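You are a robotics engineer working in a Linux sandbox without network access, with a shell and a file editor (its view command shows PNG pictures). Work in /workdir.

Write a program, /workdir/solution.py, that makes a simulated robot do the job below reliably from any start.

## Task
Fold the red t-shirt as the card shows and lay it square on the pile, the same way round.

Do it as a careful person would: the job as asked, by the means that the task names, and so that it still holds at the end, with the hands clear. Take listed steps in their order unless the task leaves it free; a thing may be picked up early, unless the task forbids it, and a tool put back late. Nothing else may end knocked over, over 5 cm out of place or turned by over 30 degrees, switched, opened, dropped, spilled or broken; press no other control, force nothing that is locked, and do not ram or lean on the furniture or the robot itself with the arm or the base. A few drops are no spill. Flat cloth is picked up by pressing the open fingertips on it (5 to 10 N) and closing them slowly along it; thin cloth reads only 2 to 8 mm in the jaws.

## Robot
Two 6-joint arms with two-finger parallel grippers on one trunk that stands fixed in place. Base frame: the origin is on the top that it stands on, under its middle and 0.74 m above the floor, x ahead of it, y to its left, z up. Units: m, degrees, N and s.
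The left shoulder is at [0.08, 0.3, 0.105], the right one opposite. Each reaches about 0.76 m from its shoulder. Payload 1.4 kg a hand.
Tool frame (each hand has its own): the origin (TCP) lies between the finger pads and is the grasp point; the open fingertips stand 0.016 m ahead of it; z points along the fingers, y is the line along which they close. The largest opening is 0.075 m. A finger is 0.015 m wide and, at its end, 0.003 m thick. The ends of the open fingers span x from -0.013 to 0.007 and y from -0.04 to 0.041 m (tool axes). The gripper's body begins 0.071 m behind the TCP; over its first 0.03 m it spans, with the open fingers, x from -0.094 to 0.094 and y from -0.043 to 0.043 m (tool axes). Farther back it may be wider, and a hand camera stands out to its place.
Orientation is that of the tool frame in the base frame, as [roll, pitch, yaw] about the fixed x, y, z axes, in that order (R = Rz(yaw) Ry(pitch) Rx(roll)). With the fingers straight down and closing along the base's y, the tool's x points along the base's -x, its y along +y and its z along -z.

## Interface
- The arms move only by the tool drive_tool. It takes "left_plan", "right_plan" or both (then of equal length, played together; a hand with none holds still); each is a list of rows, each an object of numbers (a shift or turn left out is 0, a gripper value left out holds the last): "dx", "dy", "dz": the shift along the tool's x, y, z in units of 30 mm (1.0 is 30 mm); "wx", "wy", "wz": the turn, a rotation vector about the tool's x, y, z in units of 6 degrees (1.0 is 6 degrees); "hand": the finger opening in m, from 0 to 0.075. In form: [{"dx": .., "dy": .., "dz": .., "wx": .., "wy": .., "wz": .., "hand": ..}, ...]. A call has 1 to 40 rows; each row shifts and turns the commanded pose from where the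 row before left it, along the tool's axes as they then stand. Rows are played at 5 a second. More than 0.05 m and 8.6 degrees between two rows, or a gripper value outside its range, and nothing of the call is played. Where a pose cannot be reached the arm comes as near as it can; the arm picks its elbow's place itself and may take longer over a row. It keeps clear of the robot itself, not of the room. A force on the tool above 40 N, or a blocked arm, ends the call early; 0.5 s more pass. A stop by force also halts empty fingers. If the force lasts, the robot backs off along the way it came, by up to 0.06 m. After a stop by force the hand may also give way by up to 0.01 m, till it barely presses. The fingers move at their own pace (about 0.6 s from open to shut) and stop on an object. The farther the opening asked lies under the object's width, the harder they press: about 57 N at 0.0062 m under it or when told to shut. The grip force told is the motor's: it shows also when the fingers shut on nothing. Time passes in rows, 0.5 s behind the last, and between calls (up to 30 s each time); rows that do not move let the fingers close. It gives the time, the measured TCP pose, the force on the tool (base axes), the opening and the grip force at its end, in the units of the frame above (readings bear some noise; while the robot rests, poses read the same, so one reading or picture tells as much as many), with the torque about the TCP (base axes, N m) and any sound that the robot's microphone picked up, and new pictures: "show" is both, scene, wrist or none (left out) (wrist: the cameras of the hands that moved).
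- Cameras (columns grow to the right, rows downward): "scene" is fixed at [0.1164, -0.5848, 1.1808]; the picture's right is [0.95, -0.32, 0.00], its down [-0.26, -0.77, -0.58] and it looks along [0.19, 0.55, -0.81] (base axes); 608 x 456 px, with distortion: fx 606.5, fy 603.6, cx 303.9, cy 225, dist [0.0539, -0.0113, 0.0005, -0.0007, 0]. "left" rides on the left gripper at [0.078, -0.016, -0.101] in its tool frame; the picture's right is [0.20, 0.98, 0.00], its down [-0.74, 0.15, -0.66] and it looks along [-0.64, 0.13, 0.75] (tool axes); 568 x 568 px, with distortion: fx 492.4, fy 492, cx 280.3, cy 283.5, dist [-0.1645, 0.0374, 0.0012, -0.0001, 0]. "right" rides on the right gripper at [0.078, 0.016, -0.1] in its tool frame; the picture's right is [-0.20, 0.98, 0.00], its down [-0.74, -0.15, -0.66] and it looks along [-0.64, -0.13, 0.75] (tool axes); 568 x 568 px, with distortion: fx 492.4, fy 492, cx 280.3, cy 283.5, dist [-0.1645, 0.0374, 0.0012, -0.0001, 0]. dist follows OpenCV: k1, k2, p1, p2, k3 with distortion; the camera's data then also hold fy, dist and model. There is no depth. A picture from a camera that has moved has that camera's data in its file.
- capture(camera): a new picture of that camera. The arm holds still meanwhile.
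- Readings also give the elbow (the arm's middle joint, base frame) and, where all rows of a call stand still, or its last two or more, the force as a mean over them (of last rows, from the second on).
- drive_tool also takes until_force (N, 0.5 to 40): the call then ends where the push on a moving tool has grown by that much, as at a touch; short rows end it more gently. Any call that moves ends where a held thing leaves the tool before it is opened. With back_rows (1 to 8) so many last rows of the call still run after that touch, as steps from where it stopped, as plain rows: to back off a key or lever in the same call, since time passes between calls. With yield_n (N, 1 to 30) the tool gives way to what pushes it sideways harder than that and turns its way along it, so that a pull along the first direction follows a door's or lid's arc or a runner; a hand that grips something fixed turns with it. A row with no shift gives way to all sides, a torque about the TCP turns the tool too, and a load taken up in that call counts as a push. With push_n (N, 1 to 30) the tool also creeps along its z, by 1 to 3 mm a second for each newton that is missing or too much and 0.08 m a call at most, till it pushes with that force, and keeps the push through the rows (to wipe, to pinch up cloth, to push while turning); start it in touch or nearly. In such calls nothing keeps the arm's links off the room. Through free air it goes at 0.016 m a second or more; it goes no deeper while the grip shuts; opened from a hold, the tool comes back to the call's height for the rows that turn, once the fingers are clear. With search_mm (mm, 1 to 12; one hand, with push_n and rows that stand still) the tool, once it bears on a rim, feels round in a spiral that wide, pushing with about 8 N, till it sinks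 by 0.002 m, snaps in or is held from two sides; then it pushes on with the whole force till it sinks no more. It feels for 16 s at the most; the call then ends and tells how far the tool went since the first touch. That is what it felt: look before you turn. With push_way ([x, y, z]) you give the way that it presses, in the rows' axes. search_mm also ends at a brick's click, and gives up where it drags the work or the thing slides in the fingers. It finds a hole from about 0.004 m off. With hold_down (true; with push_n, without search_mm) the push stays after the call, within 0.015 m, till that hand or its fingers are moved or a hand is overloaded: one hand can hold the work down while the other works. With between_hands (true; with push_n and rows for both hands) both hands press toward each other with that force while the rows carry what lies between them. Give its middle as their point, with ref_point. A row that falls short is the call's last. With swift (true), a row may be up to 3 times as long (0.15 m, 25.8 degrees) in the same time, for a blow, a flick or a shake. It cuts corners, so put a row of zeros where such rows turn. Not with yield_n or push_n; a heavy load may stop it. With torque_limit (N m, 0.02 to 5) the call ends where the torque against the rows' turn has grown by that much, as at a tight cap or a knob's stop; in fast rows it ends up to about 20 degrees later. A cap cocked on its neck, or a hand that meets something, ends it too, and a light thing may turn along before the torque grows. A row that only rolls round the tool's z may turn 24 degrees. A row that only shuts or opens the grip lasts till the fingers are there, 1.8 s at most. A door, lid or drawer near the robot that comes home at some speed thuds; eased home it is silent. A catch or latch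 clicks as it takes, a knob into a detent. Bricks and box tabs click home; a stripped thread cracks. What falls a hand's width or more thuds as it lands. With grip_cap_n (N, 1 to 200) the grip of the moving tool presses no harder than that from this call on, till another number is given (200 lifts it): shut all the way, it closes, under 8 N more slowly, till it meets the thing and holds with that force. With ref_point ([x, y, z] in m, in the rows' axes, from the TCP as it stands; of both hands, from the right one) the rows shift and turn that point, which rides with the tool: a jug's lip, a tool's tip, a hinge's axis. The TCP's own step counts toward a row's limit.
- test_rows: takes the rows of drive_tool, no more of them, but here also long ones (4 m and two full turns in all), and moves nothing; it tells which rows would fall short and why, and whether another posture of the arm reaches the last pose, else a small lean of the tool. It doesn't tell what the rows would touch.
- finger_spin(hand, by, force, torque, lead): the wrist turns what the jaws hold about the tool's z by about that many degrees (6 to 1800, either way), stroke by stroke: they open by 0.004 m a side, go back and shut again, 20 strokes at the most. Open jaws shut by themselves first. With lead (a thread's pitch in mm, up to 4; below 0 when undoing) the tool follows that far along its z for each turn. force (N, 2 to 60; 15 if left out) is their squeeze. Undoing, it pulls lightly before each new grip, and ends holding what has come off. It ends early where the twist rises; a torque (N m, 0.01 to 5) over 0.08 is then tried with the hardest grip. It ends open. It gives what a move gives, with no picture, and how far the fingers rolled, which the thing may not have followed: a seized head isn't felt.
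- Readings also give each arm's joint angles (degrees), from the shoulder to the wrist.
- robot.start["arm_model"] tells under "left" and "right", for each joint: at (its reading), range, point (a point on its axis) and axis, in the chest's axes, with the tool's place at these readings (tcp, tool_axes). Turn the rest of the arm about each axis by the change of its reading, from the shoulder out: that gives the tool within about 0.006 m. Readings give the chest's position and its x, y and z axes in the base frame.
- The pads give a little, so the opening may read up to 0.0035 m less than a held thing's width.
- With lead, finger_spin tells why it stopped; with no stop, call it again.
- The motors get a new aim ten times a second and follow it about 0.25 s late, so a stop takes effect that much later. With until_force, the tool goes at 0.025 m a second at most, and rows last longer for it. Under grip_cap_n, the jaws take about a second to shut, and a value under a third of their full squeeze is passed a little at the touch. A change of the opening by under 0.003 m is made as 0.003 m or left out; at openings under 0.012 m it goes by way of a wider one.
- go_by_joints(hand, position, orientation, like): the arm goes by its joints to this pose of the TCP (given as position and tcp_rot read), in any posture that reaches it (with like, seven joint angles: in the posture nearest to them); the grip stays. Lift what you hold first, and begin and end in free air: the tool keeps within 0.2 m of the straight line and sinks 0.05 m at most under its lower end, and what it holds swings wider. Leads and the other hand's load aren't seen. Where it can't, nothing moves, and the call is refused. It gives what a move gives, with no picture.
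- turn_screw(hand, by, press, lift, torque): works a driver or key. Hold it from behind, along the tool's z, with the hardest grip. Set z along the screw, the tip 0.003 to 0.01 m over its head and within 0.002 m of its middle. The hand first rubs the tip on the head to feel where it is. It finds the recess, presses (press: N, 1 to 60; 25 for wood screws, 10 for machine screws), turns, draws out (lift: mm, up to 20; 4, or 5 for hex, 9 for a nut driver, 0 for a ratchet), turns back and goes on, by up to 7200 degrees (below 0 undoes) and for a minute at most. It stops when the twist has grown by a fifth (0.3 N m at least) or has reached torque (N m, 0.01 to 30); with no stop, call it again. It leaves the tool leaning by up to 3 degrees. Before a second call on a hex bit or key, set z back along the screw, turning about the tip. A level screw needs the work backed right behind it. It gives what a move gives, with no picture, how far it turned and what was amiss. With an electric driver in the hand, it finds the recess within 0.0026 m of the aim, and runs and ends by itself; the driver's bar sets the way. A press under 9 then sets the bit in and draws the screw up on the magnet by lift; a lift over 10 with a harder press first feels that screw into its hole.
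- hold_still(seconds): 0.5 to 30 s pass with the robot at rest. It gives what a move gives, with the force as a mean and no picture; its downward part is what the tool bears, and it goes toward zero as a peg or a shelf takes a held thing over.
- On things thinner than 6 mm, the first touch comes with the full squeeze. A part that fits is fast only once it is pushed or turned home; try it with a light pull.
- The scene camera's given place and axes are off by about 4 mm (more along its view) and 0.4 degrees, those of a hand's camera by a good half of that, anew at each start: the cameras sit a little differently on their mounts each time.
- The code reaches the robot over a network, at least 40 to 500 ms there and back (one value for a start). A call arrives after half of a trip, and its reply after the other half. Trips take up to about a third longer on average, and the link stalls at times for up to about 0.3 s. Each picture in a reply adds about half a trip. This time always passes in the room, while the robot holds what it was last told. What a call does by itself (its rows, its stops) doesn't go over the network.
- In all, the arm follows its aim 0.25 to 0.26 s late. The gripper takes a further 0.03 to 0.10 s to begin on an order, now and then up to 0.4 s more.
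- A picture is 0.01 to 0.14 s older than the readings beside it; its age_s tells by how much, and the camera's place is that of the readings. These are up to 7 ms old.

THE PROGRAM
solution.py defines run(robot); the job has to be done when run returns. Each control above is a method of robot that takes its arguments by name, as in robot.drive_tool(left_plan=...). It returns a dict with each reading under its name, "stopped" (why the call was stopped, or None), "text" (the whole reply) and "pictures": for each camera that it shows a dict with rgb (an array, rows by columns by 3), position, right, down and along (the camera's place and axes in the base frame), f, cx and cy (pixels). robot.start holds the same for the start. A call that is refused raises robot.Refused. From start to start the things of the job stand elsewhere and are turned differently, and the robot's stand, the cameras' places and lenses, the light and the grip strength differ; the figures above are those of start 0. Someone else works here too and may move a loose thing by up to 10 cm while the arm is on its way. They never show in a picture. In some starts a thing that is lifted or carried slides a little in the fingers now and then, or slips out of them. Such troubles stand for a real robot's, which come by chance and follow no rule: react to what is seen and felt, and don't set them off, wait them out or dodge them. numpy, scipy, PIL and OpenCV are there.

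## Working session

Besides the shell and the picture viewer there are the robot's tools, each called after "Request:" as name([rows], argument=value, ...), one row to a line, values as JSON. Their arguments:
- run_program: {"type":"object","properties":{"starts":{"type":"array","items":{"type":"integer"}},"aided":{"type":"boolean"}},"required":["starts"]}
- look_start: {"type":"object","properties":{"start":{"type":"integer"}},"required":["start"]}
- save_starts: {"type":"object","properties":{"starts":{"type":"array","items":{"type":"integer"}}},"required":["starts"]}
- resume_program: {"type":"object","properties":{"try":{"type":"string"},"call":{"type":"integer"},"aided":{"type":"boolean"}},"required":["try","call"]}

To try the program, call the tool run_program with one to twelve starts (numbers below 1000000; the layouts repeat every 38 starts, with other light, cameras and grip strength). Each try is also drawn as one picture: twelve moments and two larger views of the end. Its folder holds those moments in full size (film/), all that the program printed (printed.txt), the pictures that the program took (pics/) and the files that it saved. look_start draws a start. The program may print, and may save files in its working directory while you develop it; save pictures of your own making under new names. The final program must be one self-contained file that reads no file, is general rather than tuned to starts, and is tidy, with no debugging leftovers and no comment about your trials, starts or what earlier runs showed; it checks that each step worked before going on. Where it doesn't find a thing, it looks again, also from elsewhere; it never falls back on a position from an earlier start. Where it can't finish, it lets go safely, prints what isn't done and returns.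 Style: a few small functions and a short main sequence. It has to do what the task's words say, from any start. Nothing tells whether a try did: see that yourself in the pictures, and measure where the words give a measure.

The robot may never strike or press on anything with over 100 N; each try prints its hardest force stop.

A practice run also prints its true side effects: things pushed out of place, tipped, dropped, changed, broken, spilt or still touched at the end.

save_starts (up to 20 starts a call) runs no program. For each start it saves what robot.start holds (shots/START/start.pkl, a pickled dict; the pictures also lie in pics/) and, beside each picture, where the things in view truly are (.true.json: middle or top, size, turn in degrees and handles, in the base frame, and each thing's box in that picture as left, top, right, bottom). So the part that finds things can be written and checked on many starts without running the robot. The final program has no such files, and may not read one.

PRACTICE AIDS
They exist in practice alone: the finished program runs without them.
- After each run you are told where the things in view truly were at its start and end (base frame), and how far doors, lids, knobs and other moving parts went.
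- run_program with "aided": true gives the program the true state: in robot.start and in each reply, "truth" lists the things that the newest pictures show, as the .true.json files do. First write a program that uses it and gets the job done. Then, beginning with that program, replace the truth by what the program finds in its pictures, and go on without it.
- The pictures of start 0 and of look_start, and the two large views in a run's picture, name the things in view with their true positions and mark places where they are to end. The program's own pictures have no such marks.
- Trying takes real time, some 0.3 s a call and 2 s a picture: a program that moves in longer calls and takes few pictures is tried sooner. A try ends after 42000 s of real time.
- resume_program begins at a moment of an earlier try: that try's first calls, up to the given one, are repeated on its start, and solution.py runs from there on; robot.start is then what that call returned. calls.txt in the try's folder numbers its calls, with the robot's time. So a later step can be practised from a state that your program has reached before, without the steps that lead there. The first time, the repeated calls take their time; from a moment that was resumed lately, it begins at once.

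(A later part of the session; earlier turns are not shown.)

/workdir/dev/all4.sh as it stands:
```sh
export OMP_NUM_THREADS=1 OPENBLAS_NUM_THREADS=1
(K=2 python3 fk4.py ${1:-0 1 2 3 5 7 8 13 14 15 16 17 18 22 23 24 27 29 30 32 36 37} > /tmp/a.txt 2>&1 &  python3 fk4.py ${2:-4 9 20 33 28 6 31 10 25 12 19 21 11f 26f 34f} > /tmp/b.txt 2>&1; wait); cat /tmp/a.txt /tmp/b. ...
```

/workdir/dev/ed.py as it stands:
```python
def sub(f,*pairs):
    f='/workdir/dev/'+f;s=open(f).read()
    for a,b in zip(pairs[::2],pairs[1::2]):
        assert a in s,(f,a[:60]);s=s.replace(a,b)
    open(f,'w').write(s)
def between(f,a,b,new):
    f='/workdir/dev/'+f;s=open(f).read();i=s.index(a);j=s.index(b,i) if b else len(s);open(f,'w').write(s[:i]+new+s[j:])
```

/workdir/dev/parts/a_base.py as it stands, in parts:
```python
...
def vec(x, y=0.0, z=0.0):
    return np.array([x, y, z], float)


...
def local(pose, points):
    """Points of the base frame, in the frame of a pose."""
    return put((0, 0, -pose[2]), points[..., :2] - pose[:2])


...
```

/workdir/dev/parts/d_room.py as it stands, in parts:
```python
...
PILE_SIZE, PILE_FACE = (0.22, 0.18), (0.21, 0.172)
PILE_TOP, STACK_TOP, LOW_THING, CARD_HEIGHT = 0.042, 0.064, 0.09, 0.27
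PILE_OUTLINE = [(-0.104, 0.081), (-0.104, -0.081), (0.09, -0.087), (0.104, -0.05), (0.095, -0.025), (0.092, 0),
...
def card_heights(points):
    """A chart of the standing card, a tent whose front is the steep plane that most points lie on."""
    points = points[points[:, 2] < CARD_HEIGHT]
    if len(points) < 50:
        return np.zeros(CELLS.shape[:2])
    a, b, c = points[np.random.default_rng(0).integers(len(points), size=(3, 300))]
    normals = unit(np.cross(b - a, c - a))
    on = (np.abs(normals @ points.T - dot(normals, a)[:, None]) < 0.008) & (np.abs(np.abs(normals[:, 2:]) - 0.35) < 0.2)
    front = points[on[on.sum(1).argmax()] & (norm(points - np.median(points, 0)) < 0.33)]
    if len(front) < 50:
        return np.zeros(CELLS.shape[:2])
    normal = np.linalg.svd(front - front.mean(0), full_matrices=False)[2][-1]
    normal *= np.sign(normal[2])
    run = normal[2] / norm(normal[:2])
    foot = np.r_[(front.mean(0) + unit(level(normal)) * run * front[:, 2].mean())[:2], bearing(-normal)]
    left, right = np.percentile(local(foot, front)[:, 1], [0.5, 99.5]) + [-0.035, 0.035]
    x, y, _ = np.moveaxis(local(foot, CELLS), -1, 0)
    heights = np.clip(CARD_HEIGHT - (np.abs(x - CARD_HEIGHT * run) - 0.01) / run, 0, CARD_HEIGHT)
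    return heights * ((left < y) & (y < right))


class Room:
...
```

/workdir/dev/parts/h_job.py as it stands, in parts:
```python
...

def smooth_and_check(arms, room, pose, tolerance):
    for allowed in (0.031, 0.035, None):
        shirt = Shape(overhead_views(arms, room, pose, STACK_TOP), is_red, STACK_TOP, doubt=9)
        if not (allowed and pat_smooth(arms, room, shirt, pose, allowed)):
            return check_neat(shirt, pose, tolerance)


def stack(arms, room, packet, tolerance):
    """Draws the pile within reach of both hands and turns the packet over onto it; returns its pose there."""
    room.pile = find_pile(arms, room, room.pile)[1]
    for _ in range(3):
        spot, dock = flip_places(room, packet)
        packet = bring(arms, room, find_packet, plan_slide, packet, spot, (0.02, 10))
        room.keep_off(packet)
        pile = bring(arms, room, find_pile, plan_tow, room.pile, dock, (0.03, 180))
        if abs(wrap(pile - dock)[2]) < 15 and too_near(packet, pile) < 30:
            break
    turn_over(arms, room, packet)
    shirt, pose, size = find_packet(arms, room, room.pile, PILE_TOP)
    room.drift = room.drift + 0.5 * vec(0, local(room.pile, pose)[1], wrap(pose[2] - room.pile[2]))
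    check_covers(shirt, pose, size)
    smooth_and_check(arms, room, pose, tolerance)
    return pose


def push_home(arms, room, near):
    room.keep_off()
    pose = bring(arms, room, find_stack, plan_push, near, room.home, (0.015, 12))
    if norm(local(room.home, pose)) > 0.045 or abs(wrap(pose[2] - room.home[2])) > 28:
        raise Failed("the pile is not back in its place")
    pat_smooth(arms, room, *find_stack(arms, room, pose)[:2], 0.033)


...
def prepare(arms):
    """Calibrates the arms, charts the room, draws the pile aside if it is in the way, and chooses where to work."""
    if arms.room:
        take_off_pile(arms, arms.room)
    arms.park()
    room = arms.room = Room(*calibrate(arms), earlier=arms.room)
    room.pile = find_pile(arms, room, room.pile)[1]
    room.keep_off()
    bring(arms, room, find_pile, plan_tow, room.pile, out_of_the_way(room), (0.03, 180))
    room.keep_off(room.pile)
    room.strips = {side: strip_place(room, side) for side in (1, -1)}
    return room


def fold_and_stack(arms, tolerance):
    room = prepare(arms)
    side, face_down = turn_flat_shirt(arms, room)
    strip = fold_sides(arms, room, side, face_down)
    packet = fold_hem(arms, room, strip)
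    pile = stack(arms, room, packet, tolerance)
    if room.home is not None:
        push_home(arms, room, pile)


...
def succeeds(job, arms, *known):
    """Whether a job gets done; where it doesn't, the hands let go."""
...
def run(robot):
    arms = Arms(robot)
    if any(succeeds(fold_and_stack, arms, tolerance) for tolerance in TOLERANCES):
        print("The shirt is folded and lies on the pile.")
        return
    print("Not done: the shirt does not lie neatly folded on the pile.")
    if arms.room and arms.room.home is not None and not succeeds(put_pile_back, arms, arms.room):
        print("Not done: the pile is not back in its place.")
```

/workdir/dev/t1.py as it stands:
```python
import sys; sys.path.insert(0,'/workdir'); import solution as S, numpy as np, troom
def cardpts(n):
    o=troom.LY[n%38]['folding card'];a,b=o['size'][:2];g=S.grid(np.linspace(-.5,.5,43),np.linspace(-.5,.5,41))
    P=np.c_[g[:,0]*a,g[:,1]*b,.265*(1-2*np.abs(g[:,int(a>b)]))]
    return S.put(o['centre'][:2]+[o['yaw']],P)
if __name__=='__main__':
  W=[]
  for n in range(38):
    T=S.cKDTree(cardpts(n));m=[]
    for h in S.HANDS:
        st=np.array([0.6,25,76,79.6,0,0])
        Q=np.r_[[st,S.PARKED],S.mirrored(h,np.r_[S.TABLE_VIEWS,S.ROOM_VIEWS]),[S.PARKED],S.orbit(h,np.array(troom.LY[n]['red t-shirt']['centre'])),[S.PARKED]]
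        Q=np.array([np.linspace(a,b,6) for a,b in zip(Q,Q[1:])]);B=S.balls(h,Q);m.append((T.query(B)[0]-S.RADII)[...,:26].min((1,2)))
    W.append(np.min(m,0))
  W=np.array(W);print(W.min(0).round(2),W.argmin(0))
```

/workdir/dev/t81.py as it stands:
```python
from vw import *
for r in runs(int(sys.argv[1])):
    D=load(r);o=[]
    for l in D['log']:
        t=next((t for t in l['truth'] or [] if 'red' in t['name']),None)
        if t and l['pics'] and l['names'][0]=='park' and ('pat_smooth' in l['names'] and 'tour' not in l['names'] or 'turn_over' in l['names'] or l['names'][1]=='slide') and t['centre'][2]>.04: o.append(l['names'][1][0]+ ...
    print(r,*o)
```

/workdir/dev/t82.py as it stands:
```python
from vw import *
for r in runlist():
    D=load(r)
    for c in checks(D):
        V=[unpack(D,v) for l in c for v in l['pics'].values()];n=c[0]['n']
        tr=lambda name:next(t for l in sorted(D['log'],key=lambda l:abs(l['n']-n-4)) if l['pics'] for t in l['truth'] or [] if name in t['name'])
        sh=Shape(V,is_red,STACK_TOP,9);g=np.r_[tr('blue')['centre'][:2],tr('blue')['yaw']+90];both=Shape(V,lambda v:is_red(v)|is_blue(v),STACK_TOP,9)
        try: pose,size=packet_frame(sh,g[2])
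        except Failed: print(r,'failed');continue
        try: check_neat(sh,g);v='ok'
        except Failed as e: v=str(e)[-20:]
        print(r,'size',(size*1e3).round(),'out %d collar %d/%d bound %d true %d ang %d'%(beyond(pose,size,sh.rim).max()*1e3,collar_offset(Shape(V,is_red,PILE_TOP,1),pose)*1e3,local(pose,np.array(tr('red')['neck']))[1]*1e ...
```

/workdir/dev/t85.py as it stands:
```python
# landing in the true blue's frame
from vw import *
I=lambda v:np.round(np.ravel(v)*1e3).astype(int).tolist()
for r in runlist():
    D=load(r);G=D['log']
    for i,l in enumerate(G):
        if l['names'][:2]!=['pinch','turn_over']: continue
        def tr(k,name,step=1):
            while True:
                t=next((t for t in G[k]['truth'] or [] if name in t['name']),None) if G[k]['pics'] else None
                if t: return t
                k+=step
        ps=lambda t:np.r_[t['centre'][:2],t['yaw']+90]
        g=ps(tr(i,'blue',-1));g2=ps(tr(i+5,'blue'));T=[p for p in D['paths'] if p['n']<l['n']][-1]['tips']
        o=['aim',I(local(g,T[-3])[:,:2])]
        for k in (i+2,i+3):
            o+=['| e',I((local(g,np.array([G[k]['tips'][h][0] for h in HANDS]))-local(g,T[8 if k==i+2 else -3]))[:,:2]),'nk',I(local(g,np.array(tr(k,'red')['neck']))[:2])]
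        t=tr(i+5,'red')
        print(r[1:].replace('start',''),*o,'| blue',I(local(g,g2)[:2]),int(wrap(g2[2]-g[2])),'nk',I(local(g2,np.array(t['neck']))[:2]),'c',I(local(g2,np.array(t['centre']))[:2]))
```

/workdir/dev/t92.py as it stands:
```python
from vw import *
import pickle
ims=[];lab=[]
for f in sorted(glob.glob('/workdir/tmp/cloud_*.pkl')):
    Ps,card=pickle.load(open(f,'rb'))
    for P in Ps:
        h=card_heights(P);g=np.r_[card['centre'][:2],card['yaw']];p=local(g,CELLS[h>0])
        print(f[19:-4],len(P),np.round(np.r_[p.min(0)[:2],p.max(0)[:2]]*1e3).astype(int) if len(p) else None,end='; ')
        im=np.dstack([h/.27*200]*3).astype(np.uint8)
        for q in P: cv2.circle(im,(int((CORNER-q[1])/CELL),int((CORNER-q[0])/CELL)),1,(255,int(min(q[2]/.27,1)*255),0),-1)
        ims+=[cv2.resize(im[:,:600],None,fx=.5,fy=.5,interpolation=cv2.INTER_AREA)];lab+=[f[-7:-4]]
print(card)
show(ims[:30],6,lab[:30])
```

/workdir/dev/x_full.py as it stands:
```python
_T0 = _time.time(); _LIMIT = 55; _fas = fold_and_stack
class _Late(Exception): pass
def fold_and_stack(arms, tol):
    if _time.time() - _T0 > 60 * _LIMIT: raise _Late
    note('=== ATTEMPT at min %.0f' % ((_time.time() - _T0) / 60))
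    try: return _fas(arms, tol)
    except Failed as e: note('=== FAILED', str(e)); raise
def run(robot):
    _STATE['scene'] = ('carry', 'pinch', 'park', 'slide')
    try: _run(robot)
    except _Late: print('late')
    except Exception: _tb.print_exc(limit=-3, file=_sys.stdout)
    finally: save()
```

```bash
cd /workdir/dev; cat > /tmp/e2.py <<'E'
from ed import *
sub('parts/d_room.py',"""[-0.035, 0.035]
""","""[-0.035, 0.035]
    if local(foot, vec(0))[1] < 0:
        right = max(right, left + CARD_WIDTH)
    else:
        left = min(left, right - CARD_WIDTH)
""","CARD_HEIGHT = 0.042, 0.064, 0.09, 0.27","CARD_HEIGHT, CARD_WIDTH = 0.042, 0.064, 0.09, 0.27, 0.45")
E
PYTHONPATH=. python /tmp/e2.py; python t92.py | tr ';' '\n' | cut -c11- | tr '\n' ';' | cut -c1-1000; echo; python t81.py 48 | cut -c1-200; for s in 278 279 282 286 287 288; do grep relief ../runs/048_start$s/notes.txt | sed 's/relief<pat_smooth//' | tr -s ' ' | tr '\n' ' '; echo; done; python t80.py 48:279,282,286,287,288,278 | tail -3
```

```text
66 2607 [-199 -106  252  224];267 962 [-246 -106  207  224];267 968 [-243 -108  214  229];267 1081 [-247 -108  208  223];268 3742 [-214 -105  238  232];269 2728 [-221 -105  236  234];270 3770 [-241 -105  221  229];271 1299 [-181 -104  277  222];271 1501 [-187  -99  269  228];272 4442 [-251 -114  218  238];273 1217 [-243 -105  211  222];274 1295 [-234  -99  217  230];275 6023 [-239 -108  221  229];276 2164 [-242 -108  216  231];276 1858 [-238 -106  219  234];277 918 [-245 -111  217  280];278 3473 [-238 -103  214  222];279 1863 [-230 -123  220  206];280 1246 [-240 -109  220  232];281 511 [-253 -107  216  240];282 3286 [-236 -103  218  226];283 1781 [-244  -98  211  234];284 1712 [-222 -110  235  225];284 1731 [-222 -106  246  226];285 1908 [-240 -102  215  233];286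 2132 [-221 -103  230  231];287 2579 [-234 -111  220  226];288 4091 [-232 -104  223  226];289 1463 [-236 -108  219  221];'folding card', 'centre': [0.298, 0.615, 0.133], 'size': [0.42, 0.193, 0.265], 'yaw': 56.0, 'tilt': 0, 'fo

048_start278 l49 p43 p42 p37 p36 p35
048_start279 l53 p46 p44 p39 p39 p40
048_start280 l48
048_start281
048_start282 l50 p43 p43 p43 p37 p37 p35 s39 s39 s42 p35 p34
048_start283 l43 p43 p37 p37 p37 p35
048_start284 l53 l55
048_start285 l48 p47 p46 p46 p46 p42 p35
048_start286 l44 p42 p40 p37 p35 p35 s42 s42 s46 s46 s47 s47 p39 p36 p36 p35
048_start287 l46 p44 p39 p38 p38 p38 p35 s40 s42 s43 s44 p38 p35 p35
048_start288 l50 p44 p45 p40 p39 p40
048_start289 l41 p41 p39 p38 p35 p35
 [0.006, 0.024, 0.038, 0.044]  [0.008, 0.022, 0.028, 0.032] 
 [0.006, 0.024, 0.038, 0.044]  [0.006, 0.02, 0.028, 0.032] 
 [0.01, 0.03, 0.038, 0.048]  [0.012, 0.026, 0.03, 0.036]  [0.008, 0.022, 0.032, 0.038] 
 [0.01, 0.026, 0.038, 0.042]  [0.01, 0.022, 0.028, 0.032]  [0.006, 0.02, 0.036, 0.042] 
 [0.008, 0.028, 0.038, 0.042]  [0.008, 0.022, 0.03, 0.036]  [0.002, 0.02, 0.032, 0.038] 
 [0.014, 0.026, 0.038, 0.042]  [0.012, 0.022, 0.028, 0.032] 
```

View /workdir/tmp/t.png

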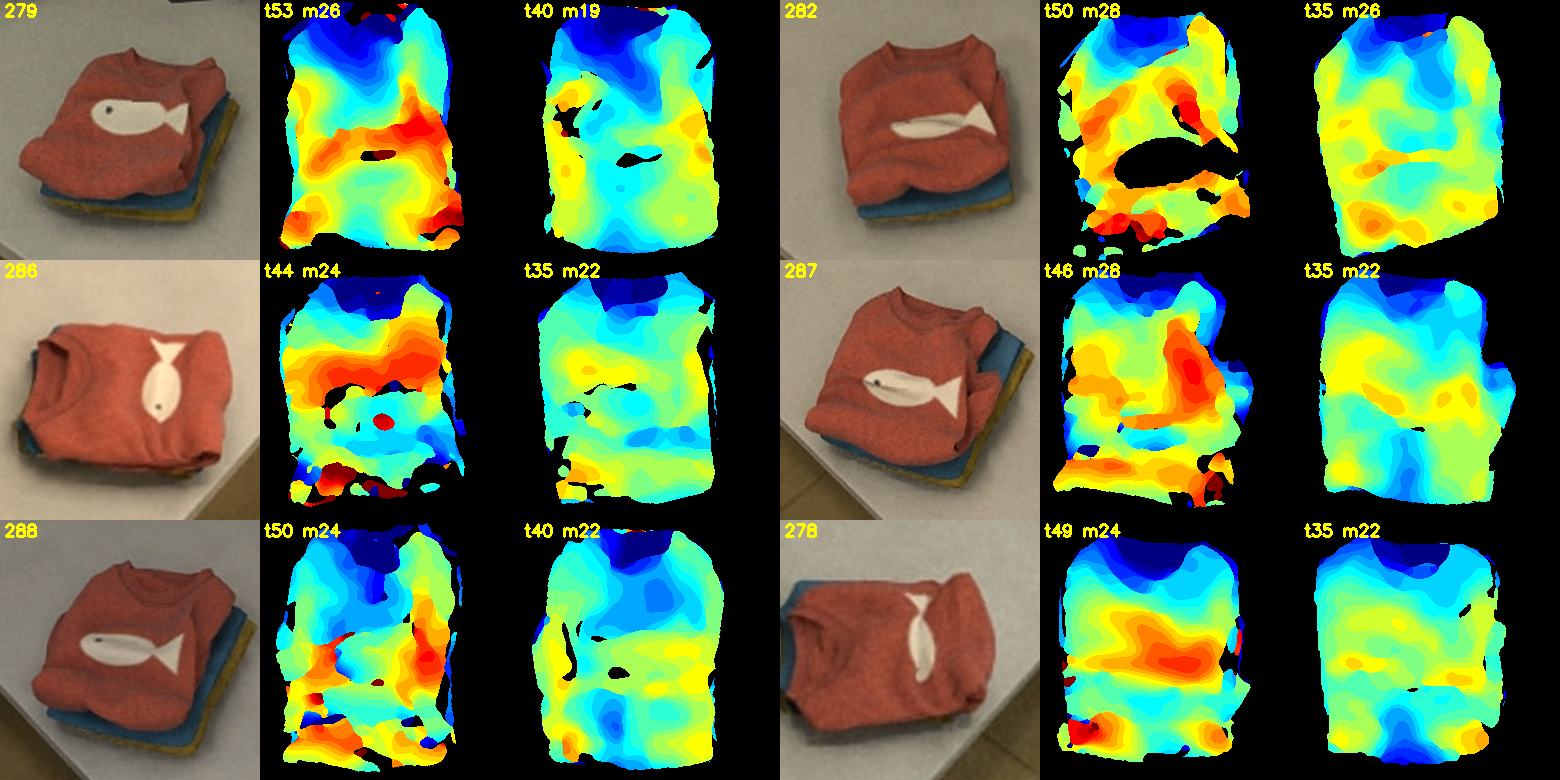

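```bash
cd /workdir/dev; cat > /tmp/e3.py <<'E'
from ed import *
sub('parts/h_job.py',"turns the packet over onto it; returns its pose there.","turns the packet over onto it.",
"""    smooth_and_check(arms, room, pose, tolerance)
    return pose
""","""    smooth_and_check(arms, room, pose, tolerance)
""","def push_home(arms, room, near):","def push_home(arms, room):","plan_push, near, room.home,","plan_push, room.pile, room.home,",
"    pile = stack(","    stack(","push_home(arms, room, pile)","push_home(arms, room)",
"""    if arms.room and arms.room.home is not None and not succeeds(put_pile_back, arms, arms.room):
""","""    room = arms.room
    if room and room.home is not None and not any(succeeds(job, arms, room) for job in (push_home, put_pile_back)):
""")
E
PYTHONPATH=. python /tmp/e3.py; grep -n "ATTEMPTS\|find_stack\|check_neat\|smooth_and" fk4.py fake.py t82.py | cut -c1-220
```

```text
fk4.py:51:ATTEMPTS=1
t82.py:10:        try: check_neat(sh,g);v='ok'
```

```bash
cd /workdir/dev; sed -i 's/^ATTEMPTS=1/TOLERANCES=[.02]/' fk4.py; sed -i 's/check_neat(sh,g)/check_neat(sh,g,.02)/' t82.py; timeout 570 bash all4.sh "24 25 27" "26f 28 34f"; cat parts/*.py harness.py x_log.py x_full.py > ../solution.py; python -m pyflakes ../solution.py 2>&1 | head -5
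```

```text
 24 Traceback (most recent call last): File "/workdir/dev/fk4.py", line 74, in <module> R=Fake(n);c=time.process_time();print('
',a,end=' ');run(R);print(' t %.0f calls %d cpu %.0f'%(R.t,R.calls,time.process_time()-c),S['txt']+' end %d %d'%(1e3*norm(level(S['pile']-np.r_[b['centre'][:2],0])),wrap(S['pile'][2]-b['yaw']-90)),*['%s %d'%(k,v*1e3) for
 26f Traceback (most recent call last): File "/workdir/dev/fk4.py", line 74, in <module> R=Fake(n);c=time.process_time();print('
',a,end=' ');run(R);print(' t %.0f calls %d cpu %.0f'%(R.t,R.calls,time.process_time()-c),S['txt']+' end %d %d'%(1e3*norm(level(S['pile']-np.r_[b['centre'][:2],0])),wrap(S['pile'][2]-b['yaw']-90)),*['%s %d'%(k,v*1e3) for
python3.13: No module named pyflakes
```

```bash
cd /workdir/dev; tail -6 /tmp/a.txt | cut -c1-200; sed -n 20,72p fk4.py | cut -c1-200
```

```text
  File "/workdir/dev/fk4.py", line 23, in w
    def w(*a,**k): r=g(*a,**k);f(r,a);S['polys'].append(S['poly']);return r
                     ~^^^^^^^^
  File "<string>", line 1649, in tries
  File "<string>", line 1808, in turn_over
AttributeError: 'Room' object has no attribute 'drift'
HALF=np.array(NECK[3:]+[(-.11,.24),(-.192,.195),(-.185,BODY),(-.42,BODY)]);TEE=np.r_[HALF,HALF[:0:-1]*[1,-1]]
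def hook(name,f):
    g=G[name]
    def w(*a,**k): r=g(*a,**k);f(r,a);S['polys'].append(S['poly']);return r
    G[name]=w
def frame_of(r): r=S['path'].tips[-3];return np.r_[r.mean(0)[:2],bearing(r[0]-r[1])-90]
def s1(r,a): S['poly']=put(frame_of(r),[(.28,.155),(.1,.155),(0,.22),(0,-.22),(.1,-.155),(.28,-.155)])
def s2(r,a): T=TEE.copy();T[T[:,0]<-.4,0]=-S['L'];S['poly']=put(shifted(frame_of(r),S['L']-BITE),T);S['up']=S['flip'];S['txt']+=' L%.2f'%S['L']
_fl=flat_lay
def flat_lay(*a): l=_fl(*a);S['L']=norm(level(l[0]-l[-1]))[0]+BITE;return l
def s3(r,a): S['poly']=put(a[1].strips[a[-1]][1],sided(HALF_FOLDED,a[-1]));S['up']=not S['up']
def s4(r,a): S['poly']=put(shifted(r,-.22),box(.44,.19))
def s5(r,a): S['late']=1;S['poly']=put(r,box(.22,.18))
def s6(r,a):
    e=S['end']
    if S['what']=='slide': S['poly']=put(e,box(.22,.18))
    else:
        S['pile']=e
        if S['what']=='push': S['poly']=put(e,box(.22,.18))
        else: S['txt']+='T%.2f,%d'%(norm((e-S['room'].home)[:2]),wrap(e-S['room'].home)[2])
def s7(r,a): S['poly']=put(S['pile'],box(.22,.18));S['up']=True;S['txt']+='F'
for k,f in zip('lay_by_corners lay_by_hem lay_over fold_second_side fold_hem slide turn_over'.split(),(s1,s2,s3,s4,s5,s6,s7)): hook(k,f)
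def _pl(name):
    g=G['plan_'+name]
    def w(*a): r=g(*a);S['end']=r and r.end;S['what']=name;S['txt']+=' p'*bool(r and not r.force);return r
    G['plan_'+name]=w;return w
[_pl(k) for k in ('slide','tow','push')]
def pat_smooth(*a): return False
def collar_offset(*a): return 0
_so=spread_out
def spread_out(*a): S['what']='';return _so(*a)
TOLERANCES=[.02]
def tighten(arms,path,k,lag): w=norm(path.tips[4,0]-path.tips[4,1])+.016;arms.go(path.step(k,width=w));return w
_press=press_on
def press_on(arms,shirt,path,*a): S['path']=path;S['txt']+=' %d'%path.cost.sum();os.environ.get('V') and path.cost.sum()>30 and print(path.hands,path.cost.round(),path.tips[[1,-3]].round(2).tolist(),[
Arms.holds=lambda s,h:s.reply[h+'_opening']<.001
class Fake(F0.Fake):
    def drive_tool(s,left_plan=None,right_plan=None,swift=False,show='none'):
        P={h+'_plan':p for h,p in zip(HANDS,(left_plan,right_plan)) if p};f=sys._getframe(3);f=f.f_back if f.f_code.co_name=='travel' else f;tag=f.f_code.co_name+'<'+f.f_back.f_code.co_name
        for i in range(len(list(P.values())[0])):
            r=F0.Fake.drive_tool(s,**{k:p[i:i+1] for k,p in P.items()},swift=swift,show=show);s.t-=.7
            if 'room' in S:
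                B={h:balls(h,s_q(s,h)) for h in HANDS};worse=lambda k,d:d<-.004 and S['bad'].__setitem__(k,min(d,S['bad'].get(k,0)))
                w='%d:%s%s'%(len(S['polys']),f.f_code.co_name[:5],'H'*(show=='wrist' and f.f_code.co_name=='press_on') or (f.f_locals.get('first','')))
                worse('ARMS'+w,gap(*B.values())-.009);os.environ.get('G') and gap(*B.values())<.03 and print(w,int(1e3*gap(*B.values())),end=', ');worse('LIM'+w,-.01*('LIMIT' in r['text']))
                for h in HANDS:
                    not S.get('late') and S['polys'] and f.f_code.co_name!='slide' and S.get('what')!='tow' and worse('TIP'+h[0]+w,S['room'].distance(s.p[h][0]+s.p[h][1]@TIP)-.026);worse('ROOM'+h[0]+w
                    if f.f_code.co_name in('park','tour') or w[-1]=='H': worse('LOW'+h[0]+w,(s.p[h][0]+s.p[h][1]@TIP)[2]-.08)
        s.t+=.7;s.calls=getattr(s,'calls',0)+1;return {**r,'text':''}
def s_q(s,h): p,R=s.p[h];return joints_for(h,p+R@TIP,R)[0]
ims=[];lab=[]
for a in sys.argv[1:]:
    n=int(a.rstrip('f'));t=troom.LY[n];b=t['folded blue t-shirt'];r=t['red t-shirt'];S.clear();g=np.r_[r['centre'][:2],bearing(np.array(r['neck'])-r['centre'])]
```

```bash
cd /workdir/dev; sed -i 's/^TOLERANCES=\[.02\]/TOLERANCES=[.02];Room.drift=vec(0)/' fk4.py; timeout 570 bash all4.sh "24 25" "26f 34f"; cat parts/*.py harness.py x_log.py x_full.py > ../solution.py
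```

```text
 24 24 11 L0.41 7 7 1 24 0 0T0.27,0 101F p 0 p 0 p 0 end 3 -4 
 25 3T0.13,0 9 9 L0.41 8 6 1 17 0 0T0.16,19 127F p 0 p 0 end 0 8 
 26f 13 9 L0.41 5 1 17 0 0T0.44,30 101F p 0 p 0 p 0 p 0 end 8 0 | ARMS4:press -5 | ARMS4:pinch -5 
 34f 15 8 L0.41 4 6 16 0 0T0.43,60 115F p 0 p 1 p 2 p 3 end 9 4 | ROOMr7:press -8 | ROOMr7:pinch -8 
```

Request:
run_program(starts=[290,291,292,293,294,295,296,297,298,299,300,301], aided=true)

```text
start 290: the program ran to its end; ended at 831 s after 332 calls; force stops 0; side effects: none; picture: runs/049_start290/film.png
truly, at the start (base frame, m): red t-shirt middle [0.349, 0.151, 0.028], its own corners (two of the hem, then the upper outer ends) [[0.387, 0.097, 0.002], [0.42, 0.183, 0.002], [0.414, 0.223, 0.001], [0.331, 0.059, 0.001]], the middle of its top edge [0.285, 0.23, 0.002], 20% lying open; folded blue t-shirt middle [0.559, 0.368, 0.031], turned 68.0 degrees; folded yellow t-shirt middle [0.553, 0.38, 0.01], turned 66.0 degrees; folding card middle [0.301, 0.589, 0.133], turned 47.0 degrees
truly, at the end (base frame, m): red t-shirt middle [0.567, 0.35, 0.056], its own corners (two of the hem, then the upper outer ends) [[0.465, 0.351, 0.043], [0.521, 0.413, 0.05], [0.503, 0.305, 0.065], [0.554, 0.397, 0.056]], the middle of its top edge [0.451, 0.386, 0.043], 26% lying open; folding card middle [0.301, 0.589, 0.133], turned 47.0 degrees; folded blue t-shirt middle [0.537, 0.361, 0.031], turned 71.0 degrees; folded yellow t-shirt middle [0.525, 0.355, 0.01], turned 69.0 degrees
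The shirt is folded and lies on the pile.

start 291: the program ran to its end; ended at 563 s after 215 calls; force stops 0; side effects: none; picture: runs/049_start291/film.png
truly, at the start (base frame, m): red t-shirt middle [0.274, 0.04, 0.028], its own corners (two of the hem, then the upper outer ends) [[0.297, -0.021, 0.002], [0.35, 0.054, 0.002], [0.353, 0.095, 0.001], [0.234, -0.045, 0.001]], the middle of its top edge [0.23, 0.132, 0.002], 20% lying open; folded blue t-shirt middle [0.483, 0.264, 0.031], turned 35.0 degrees; folded yellow t-shirt middle [0.487, 0.28, 0.01], turned 33.0 degrees; folding card middle [0.288, 0.573, 0.133], turned 32.0 degrees
truly, at the end (base frame, m): red t-shirt middle [0.292, 0.14, 0.006], its own corners (two of the hem, then the upper outer ends) [[0.349, -0.114, 0.006], [0.195, -0.035, 0.014], [0.309, 0.253, 0.017], [0.515, 0.15, 0.001]], the middle of its top edge [0.335, 0.326, 0.005], 76% lying open; folding card middle [0.288, 0.573, 0.133], turned 32.0 degrees; folded blue t-shirt middle [0.505, 0.4, 0.031], turned 36.0 degrees; folded yellow t-shirt middle [0.509, 0.416, 0.01], turned 34.0 degrees
Letting go: the first side is not folded in straight
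late

start 292: the program ran to its end; ended at 832 s after 354 calls; force stops 0; side effects: none; picture: runs/049_start292/film.png
truly, at the start (base frame, m): red t-shirt middle [0.231, -0.242, 0.028], its own corners (two of the hem, then the upper outer ends) [[0.166, -0.233, 0.002], [0.206, -0.315, 0.002], [0.239, -0.338, 0.001], [0.176, -0.166, 0.001]], the middle of its top edge [0.332, -0.25, 0.002], 21% lying open; wash basket middle [0.545, 0.32, 0.043], turned -88.0 degrees; folding card middle [0.56, -0.577, 0.133], turned -87.0 degrees; folded blue t-shirt middle [0.202, -0.588, 0.031], turned -109.0 degrees; folded yellow t-shirt middle [0.208, -0.596, 0.01], turned -112.0 degrees
truly, at the end (base frame, m): red t-shirt middle [0.204, -0.588, 0.054], its own corners (two of the hem, then the upper outer ends) [[0.296, -0.566, 0.043], [0.24, -0.676, 0.048], [0.252, -0.598, 0.049], [0.218, -0.644, 0.063]], the middle of its top edge [0.302, -0.64, 0.04], 27% lying open; folded blue t-shirt middle [0.201, -0.58, 0.031], turned -112.0 degrees; folded yellow t-shirt middle [0.213, -0.577, 0.01], turned -111.0 degrees; wash basket middle [0.545, 0.32, 0.043], turned -88.0 degrees; folding card middle [0.56, -0.577, 0.133], turned -87.0 degrees
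The shirt is folded and lies on the pile.

start 293: the program ran to its end; ended at 1044 s after 463 calls; force stops 0; side effects: none; picture: runs/049_start293/film.png
truly, at the start (base frame, m): red t-shirt middle [0.329, 0.203, 0.028], its own corners (two of the hem, then the upper outer ends) [[0.382, 0.163, 0.002], [0.387, 0.255, 0.002], [0.368, 0.291, 0.001], [0.341, 0.11, 0.001]], the middle of its top edge [0.244, 0.258, 0.002], 21% lying open; folded blue t-shirt middle [0.56, 0.385, 0.031], turned 65.0 degrees; folded yellow t-shirt middle [0.552, 0.396, 0.01], turned 63.0 degrees; folding card middle [0.316, 0.619, 0.133], turned 29.0 degrees
truly, at the end (base frame, m): red t-shirt middle [0.572, 0.37, 0.054], its own corners (two of the hem, then the upper outer ends) [[0.473, 0.373, 0.06], [0.511, 0.433, 0.048], [0.502, 0.333, 0.063], [0.576, 0.391, 0.049]], the middle of its top edge [0.451, 0.402, 0.043], 27% lying open; folding card middle [0.316, 0.619, 0.133], turned 29.0 degrees; folded blue t-shirt middle [0.551, 0.385, 0.031], turned 67.0 degrees
The shirt is folded and lies on the pile.

start 294: the program ran to its end; ended at 790 s after 316 calls; force stops 0; side effects: none; picture: runs/049_start294/film.png
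truly, at the start (base frame, m): red t-shirt middle [0.227, 0.023, 0.028], its own corners (two of the hem, then the upper outer ends) [[0.252, -0.038, 0.002], [0.303, 0.038, 0.002], [0.305, 0.079, 0.001], [0.189, -0.063, 0.001]], the middle of its top edge [0.182, 0.114, 0.002], 21% lying open; folded blue t-shirt middle [0.393, 0.276, 0.031], turned 68.0 degrees; folded yellow t-shirt middle [0.386, 0.288, 0.01], turned 65.0 degrees; folding card middle [0.314, 0.612, 0.133], turned 47.0 degrees
truly, at the end (base frame, m): red t-shirt middle [0.412, 0.175, 0.055], its own corners (two of the hem, then the upper outer ends) [[0.348, 0.128, 0.044], [0.37, 0.291, 0.054], [0.337, 0.164, 0.043], [0.38, 0.214, 0.047]], the middle of its top edge [0.282, 0.195, 0.029], 31% lying open; folded blue t-shirt middle [0.405, 0.179, 0.031], turned 83.0 degrees; folded yellow t-shirt middle [0.399, 0.189, 0.01], turned 80.0 degrees; folding card middle [0.314, 0.612, 0.133], turned 47.0 degrees
Letting go: the shirt on the pile is not neat
late

start 295: the program ran to its end; ended at 766 s after 354 calls; force stops 0; side effects: none; picture: runs/049_start295/film.png
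truly, at the start (base frame, m): red t-shirt middle [0.239, 0.098, 0.028], its own corners (two of the hem, then the upper outer ends) [[0.25, 0.033, 0.002], [0.317, 0.096, 0.002], [0.329, 0.135, 0.001], [0.183, 0.024, 0.001]], the middle of its top edge [0.216, 0.198, 0.002], 21% lying open; folded blue t-shirt middle [0.449, 0.421, 0.031], turned 25.0 degrees; folded yellow t-shirt middle [0.451, 0.431, 0.01], turned 22.0 degrees; folding card middle [0.274, 0.631, 0.133], turned 45.0 degrees
truly, at the end (base frame, m): red t-shirt middle [0.479, 0.381, 0.054], its own corners (two of the hem, then the upper outer ends) [[0.392, 0.42, 0.045], [0.479, 0.49, 0.043], [0.406, 0.391, 0.058], [0.489, 0.43, 0.05]], the middle of its top edge [0.398, 0.473, 0.043], 28% lying open; folded blue t-shirt middle [0.473, 0.395, 0.031], turned 43.0 degrees; folded yellow t-shirt middle [0.46, 0.4, 0.01], turned 44.0 degrees; folding card middle [0.274, 0.631, 0.133], turned 45.0 degrees
The shirt is folded and lies on the pile.

start 296: the program ran to its end; ended at 722 s after 339 calls; force stops 0; side effects: none; picture: runs/049_start296/film.png
truly, at the start (base frame, m): red t-shirt middle [0.311, 0.099, 0.028], its own corners (two of the hem, then the upper outer ends) [[0.349, 0.045, 0.002], [0.382, 0.13, 0.002], [0.375, 0.171, 0.001], [0.293, 0.007, 0.001]], the middle of its top edge [0.247, 0.178, 0.002], 20% lying open; folded blue t-shirt middle [0.507, 0.312, 0.031], turned 44.0 degrees; folded yellow t-shirt middle [0.506, 0.326, 0.01], turned 41.0 degrees; folding card middle [0.325, 0.581, 0.133], turned 60.0 degrees
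truly, at the end (base frame, m): red t-shirt middle [0.494, 0.213, 0.056], its own corners (two of the hem, then the upper outer ends) [[0.411, 0.23, 0.043], [0.466, 0.279, 0.059], [0.414, 0.192, 0.06], [0.519, 0.267, 0.051]], the middle of its top edge [0.391, 0.281, 0.043], 25% lying open; folded blue t-shirt middle [0.467, 0.221, 0.031], turned 65.0 degrees; folded yellow t-shirt middle [0.456, 0.225, 0.01], turned 64.0 degrees; folding card middle [0.325, 0.581, 0.133], turned 60.0 degrees
Letting go: the shirt does not lie square on the pile
late

start 297: the program ran to its end; ended at 907 s after 409 calls; force stops 0; side effects: none; picture: runs/049_start297/film.png
truly, at the start (base frame, m): red t-shirt middle [0.298, 0.071, 0.028], its own corners (two of the hem, then the upper outer ends) [[0.33, 0.015, 0.002], [0.371, 0.097, 0.002], [0.368, 0.138, 0.001], [0.272, -0.018, 0.001]], the middle of its top edge [0.241, 0.156, 0.002], 20% lying open; folded blue t-shirt middle [0.48, 0.239, 0.031], turned 32.0 degrees; folded yellow t-shirt middle [0.484, 0.254, 0.01], turned 29.0 degrees; folding card middle [0.353, 0.582, 0.133], turned 40.0 degrees
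truly, at the end (base frame, m): red t-shirt middle [0.496, 0.229, 0.055], its own corners (two of the hem, then the upper outer ends) [[0.398, 0.243, 0.044], [0.463, 0.328, 0.043], [0.429, 0.205, 0.062], [0.504, 0.244, 0.046]], the middle of its top edge [0.395, 0.295, 0.043], 26% lying open; folded blue t-shirt middle [0.481, 0.251, 0.031], turned 56.0 degrees; folded yellow t-shirt middle [0.463, 0.251, 0.01], turned 56.0 degrees; folding card middle [0.353, 0.582, 0.133], turned 40.0 degrees
The shirt is folded and lies on the pile.

start 298: the program ran to its end; ended at 825 s after 375 calls; force stops 0; side effects: none; picture: runs/049_start298/film.png
truly, at the start (base frame, m): red t-shirt middle [0.372, 0.126, 0.028], its own corners (two of the hem, then the upper outer ends) [[0.411, 0.074, 0.002], [0.441, 0.16, 0.002], [0.433, 0.201, 0.001], [0.357, 0.034, 0.001]], the middle of its top edge [0.305, 0.204, 0.002], 20% lying open; folded blue t-shirt middle [0.594, 0.355, 0.031], turned 39.0 degrees; folded yellow t-shirt middle [0.597, 0.371, 0.01], turned 37.0 degrees; folding card middle [0.403, 0.625, 0.133], turned 45.0 degrees
truly, at the end (base frame, m): red t-shirt middle [0.619, 0.322, 0.054], its own corners (two of the hem, then the upper outer ends) [[0.534, 0.337, 0.043], [0.656, 0.407, 0.043], [0.541, 0.338, 0.058], [0.622, 0.382, 0.046]], the middle of its top edge [0.536, 0.423, 0.043], 28% lying open; folding card middle [0.403, 0.625, 0.133], turned 45.0 degrees; folded yellow t-shirt middle [0.596, 0.36, 0.01], turned 37.0 degrees; folded blue t-shirt middle [0.608, 0.353, 0.031], turned 37.0 degrees
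The shirt is folded and lies on the pile.

start 299: the program ran to its end; ended at 760 s after 282 calls; force stops 0; side effects: none; picture: runs/049_start299/film.png
truly, at the start (base frame, m): red t-shirt middle [0.314, 0.274, 0.028], its own corners (two of the hem, then the upper outer ends) [[0.357, 0.224, 0.002], [0.381, 0.313, 0.002], [0.371, 0.352, 0.001], [0.306, 0.181, 0.001]], the middle of its top edge [0.242, 0.346, 0.002], 21% lying open; folded blue t-shirt middle [0.564, 0.368, 0.031], turned 44.0 degrees; folded yellow t-shirt middle [0.563, 0.382, 0.01], turned 42.0 degrees; folding card middle [0.401, 0.726, 0.133], turned 26.0 degrees
truly, at the end (base frame, m): red t-shirt middle [0.464, 0.147, 0.055], its own corners (two of the hem, then the upper outer ends) [[0.373, 0.125, 0.045], [0.416, 0.215, 0.043], [0.401, 0.094, 0.064], [0.437, 0.178, 0.048]], the middle of its top edge [0.348, 0.181, 0.043], 26% lying open; folded blue t-shirt middle [0.419, 0.173, 0.031], turned 77.0 degrees; folded yellow t-shirt middle [0.415, 0.187, 0.01], turned 74.0 degrees
Looking again: the shirt seems to have been moved
#161 ['let_go', 'hang_and_lay'] left hand out of reach, approached as far as the arm can: row 1 (row 1: the arm can't take that pose from this posture; short by 0.0 m and 3.0 degrees
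Letting go: the shirt does not lie square on the pile
late

start 300: the program ran to its end; ended at 722 s after 309 calls; force stops 0; side effects: none; picture: runs/049_start300/film.png
truly, at the start (base frame, m): red t-shirt middle [0.214, -0.082, 0.028], its own corners (two of the hem, then the upper outer ends) [[0.158, -0.047, 0.002], [0.161, -0.139, 0.002], [0.182, -0.174, 0.001], [0.195, 0.009, 0.001]], the middle of its top edge [0.304, -0.131, 0.002], 21% lying open; folding card middle [0.529, -0.455, 0.133], turned -98.0 degrees; wash basket middle [0.545, 0.42, 0.043], turned -88.0 degrees; folded blue t-shirt middle [0.165, -0.505, 0.031], turned -55.0 degrees; folded yellow t-shirt middle [0.176, -0.508, 0.01], turned -58.0 degrees
truly, at the end (base frame, m): red t-shirt middle [0.345, -0.098, 0.054], its own corners (two of the hem, then the upper outer ends) [[0.274, -0.064, 0.043], [0.406, -0.023, 0.052], [0.29, -0.033, 0.05], [0.288, -0.104, 0.052]], the middle of its top edge [0.351, 0.024, 0.043], 30% lying open; folded blue t-shirt middle [0.345, -0.097, 0.031], turned 4.0 degrees; folded yellow t-shirt middle [0.349, -0.084, 0.01], turned 1.0 degrees; folding card middle [0.529, -0.455, 0.133], turned -98.0 degrees; wash basket middle [0.545, 0.42, 0.043], turned -88.0 degrees
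Looking again: the shirt seems to have been moved
Letting go: the shirt on the pile is not neat
late

start 301: the program ran to its end; ended at 1066 s after 497 calls; force stops 0; side effects: none; picture: runs/049_start301/film.png
truly, at the start (base frame, m): red t-shirt middle [0.352, 0.153, 0.028], its own corners (two of the hem, then the upper outer ends) [[0.374, 0.091, 0.002], [0.429, 0.164, 0.002], [0.434, 0.205, 0.001], [0.31, 0.07, 0.001]], the middle of its top edge [0.312, 0.247, 0.002], 20% lying open; folded blue t-shirt middle [0.612, 0.394, 0.031], turned 53.0 degrees; folded yellow t-shirt middle [0.603, 0.405, 0.01], turned 51.0 degrees; folding card middle [0.361, 0.595, 0.133], turned 50.0 degrees
truly, at the end (base frame, m): red t-shirt middle [0.623, 0.38, 0.054], its own corners (two of the hem, then the upper outer ends) [[0.511, 0.355, 0.045], [0.611, 0.467, 0.043], [0.565, 0.354, 0.062], [0.606, 0.415, 0.047]], the middle of its top edge [0.525, 0.449, 0.043], 27% lying open; folding card middle [0.361, 0.595, 0.133], turned 50.0 degrees; folded yellow t-shirt middle [0.581, 0.398, 0.01], turned 58.0 degrees; folded blue t-shirt middle [0.599, 0.4, 0.031], turned 60.0 degrees
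The shirt is folded and lies on the pile.
```

```bash
cd /workdir/dev; python t82.py 49 2>&1 | tail -14; python t85.py 49; python t70.py 49 2>&1 | tail -14
```

```text
049_start290 size [216. 177.] out 8 collar 0/0 bound 15 true 16 ang 2 ok
049_start292 size [216. 182.] out 6 collar 24/-11 bound 15 true 16 ang 1 ok
049_start293 size [222. 178.] out 6 collar 5/8 bound 11 true 8 ang 4 ok
049_start294 size [240. 195.] out 10 collar 18/9 bound 25 true 13 ang -2 the pile is not neat
049_start295 size [224. 188.] out 6 collar 8/-3 bound 12 true 11 ang 0 ok
049_start296 size [222. 167.] out 6 collar 1/1 bound 19 true 12 ang -7 ok
049_start297 size [214. 182.] out 5 collar 1/-3 bound 11 true 21 ang 4 ok
049_start298 size [230. 185.] out 12 collar 5/11 bound 16 true 36 ang 3 ok
049_start300 size [222. 203.] out 6 collar 38/-20 bound 26 true 15 ang 0 the pile is not neat
049_start301 size [223. 183.] out 12 collar 10/-2 bound 16 true 15 ang -1 ok
49_290 aim [-58, -65, -59, 71] | e [0, 2, 0, -5] nk [105, 12] | e [3, 3, 3, -6] nk [87, 13] | blue [0, 0] 0 nk [88, 10] c [-30, 5]
49_292 aim [-60, 66, -58, -70] | e [2, -1, 1, -2] nk [133, -20] | e [7, -2, 5, 1] nk [108, -14] | blue [0, 0] 0 nk [111, -15] c [5, -5]
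49_293 aim [-52, -68, -55, 68] | e [-1, 3, -3, -2] nk [112, 20] | e [0, 3, -2, -4] nk [87, 31] | blue [-4, 1] 1 nk [94, 27] c [-25, 8]
49_294 aim [-64, -66, -65, 70] | e [-1, 2, 0, -1] nk [134, -6] | e [0, 0, 4, -4] nk [117, 5] | blue [-7, 1] 2 nk [124, 0] c [-7, 3]
49_295 aim [-53, -66, -56, 70] | e [0, 2, -5, -1] nk [125, -4] | e [2, 2, 1, -4] nk [96, 7] | blue [-8, 0] 1 nk [105, 6] c [-14, 9]
49_296 aim [-60, -68, -57, 68] | e [0, 3, 0, -2] nk [111, -9] | e [-1, 2, 4, -2] nk [87, -20] | blue [-6, -2] -1 nk [93, -18] c [-26, -2]
49_297 aim [-66, -63, -69, 73] | e [0, 3, -3, -3] nk [96, 5] | e [5, 4, -1, -5] nk [83, 17] | blue [-3, 0] 1 nk [87, 15] c [-25, 12]
49_298 aim [-77, -78, -77, 58] | e [3, -2, -3, 0] nk [112, -5] | e [5, -1, 1, -3] nk [97, 18] | blue [0, 0] 0 nk [98, 18] c [-29, 13]
49_299 aim [-64, -69, -65, 67] | e [2, 2, -2, -2] nk [83, 1] | e [2, 3, 0, -4] nk [71, 8] | blue [0, 0] 0 nk [71, 8] c [-50, 15]
49_300 aim [-63, -59, -61, 77] | e [2, 3, -2, -3] nk [117, -14] | e [3, 1, 9, -5] nk [111, -16] | blue [-6, -3] 0 nk [119, -14] c [-1, -1]
49_301 aim [-57, -71, -57, 65] | e [2, 0, -4, -2] nk [115, -3] | e [1, -1, -3, -4] nk [75, -1] | blue [-9, -1] 0 nk [84, 0] c [-29, 7]
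049_start290 edges +x+y-x-y [-16, 7, 12, -8] tips [-9, 9, 14, -4] both [11, 0, 0, -4] neck [88, 11] top [37]
049_start292 edges +x+y-x-y [12, -6, -17, 7] tips [19, -1, -14, 10] both [0, 2, -11, 0] neck [111, -16] top [36]
049_start293 edges +x+y-x-y [-1, 9, 3, -8] tips [8, 12, 6, -5] both [4, 0, 0, -5] neck [96, 25] top [36]
049_start294 edges +x+y-x-y [14, 3, 6, 12] tips [20, 11, 10, 23] both [0, 0, 0, 0] neck [124, -1] top [34]
049_start295 edges +x+y-x-y [8, 12, -3, -4] tips [14, 15, 0, 2] both [0, 0, 0, 0] neck [106, 5] top [32]
049_start296 edges +x+y-x-y [-12, -11, 13, 5] tips [-6, -8, 15, 13] both [8, 9, 0, 0] neck [93, -20] top [39]
049_start297 edges +x+y-x-y [-22, 13, 16, -10] tips [-16, 18, 18, -7] both [7, 0, 0, -2] neck [92, 16] top [39]
049_start298 edges +x+y-x-y [-27, 4, 36, 2] tips [-22, 9, 38, 14] both [2, 0, 0, -5] neck [98, 18] top [38]
049_start300 edges +x+y-x-y [6, 16, -4, 6] tips [13, 20, -1, 13] both [0, 0, -3, 0] neck [120, -14] top [34]
049_start301 edges +x+y-x-y [-12, 2, 15, 1] tips [0, 4, 22, 7] both [8, 0, 0, -2] neck [88, -4] top [40]
```

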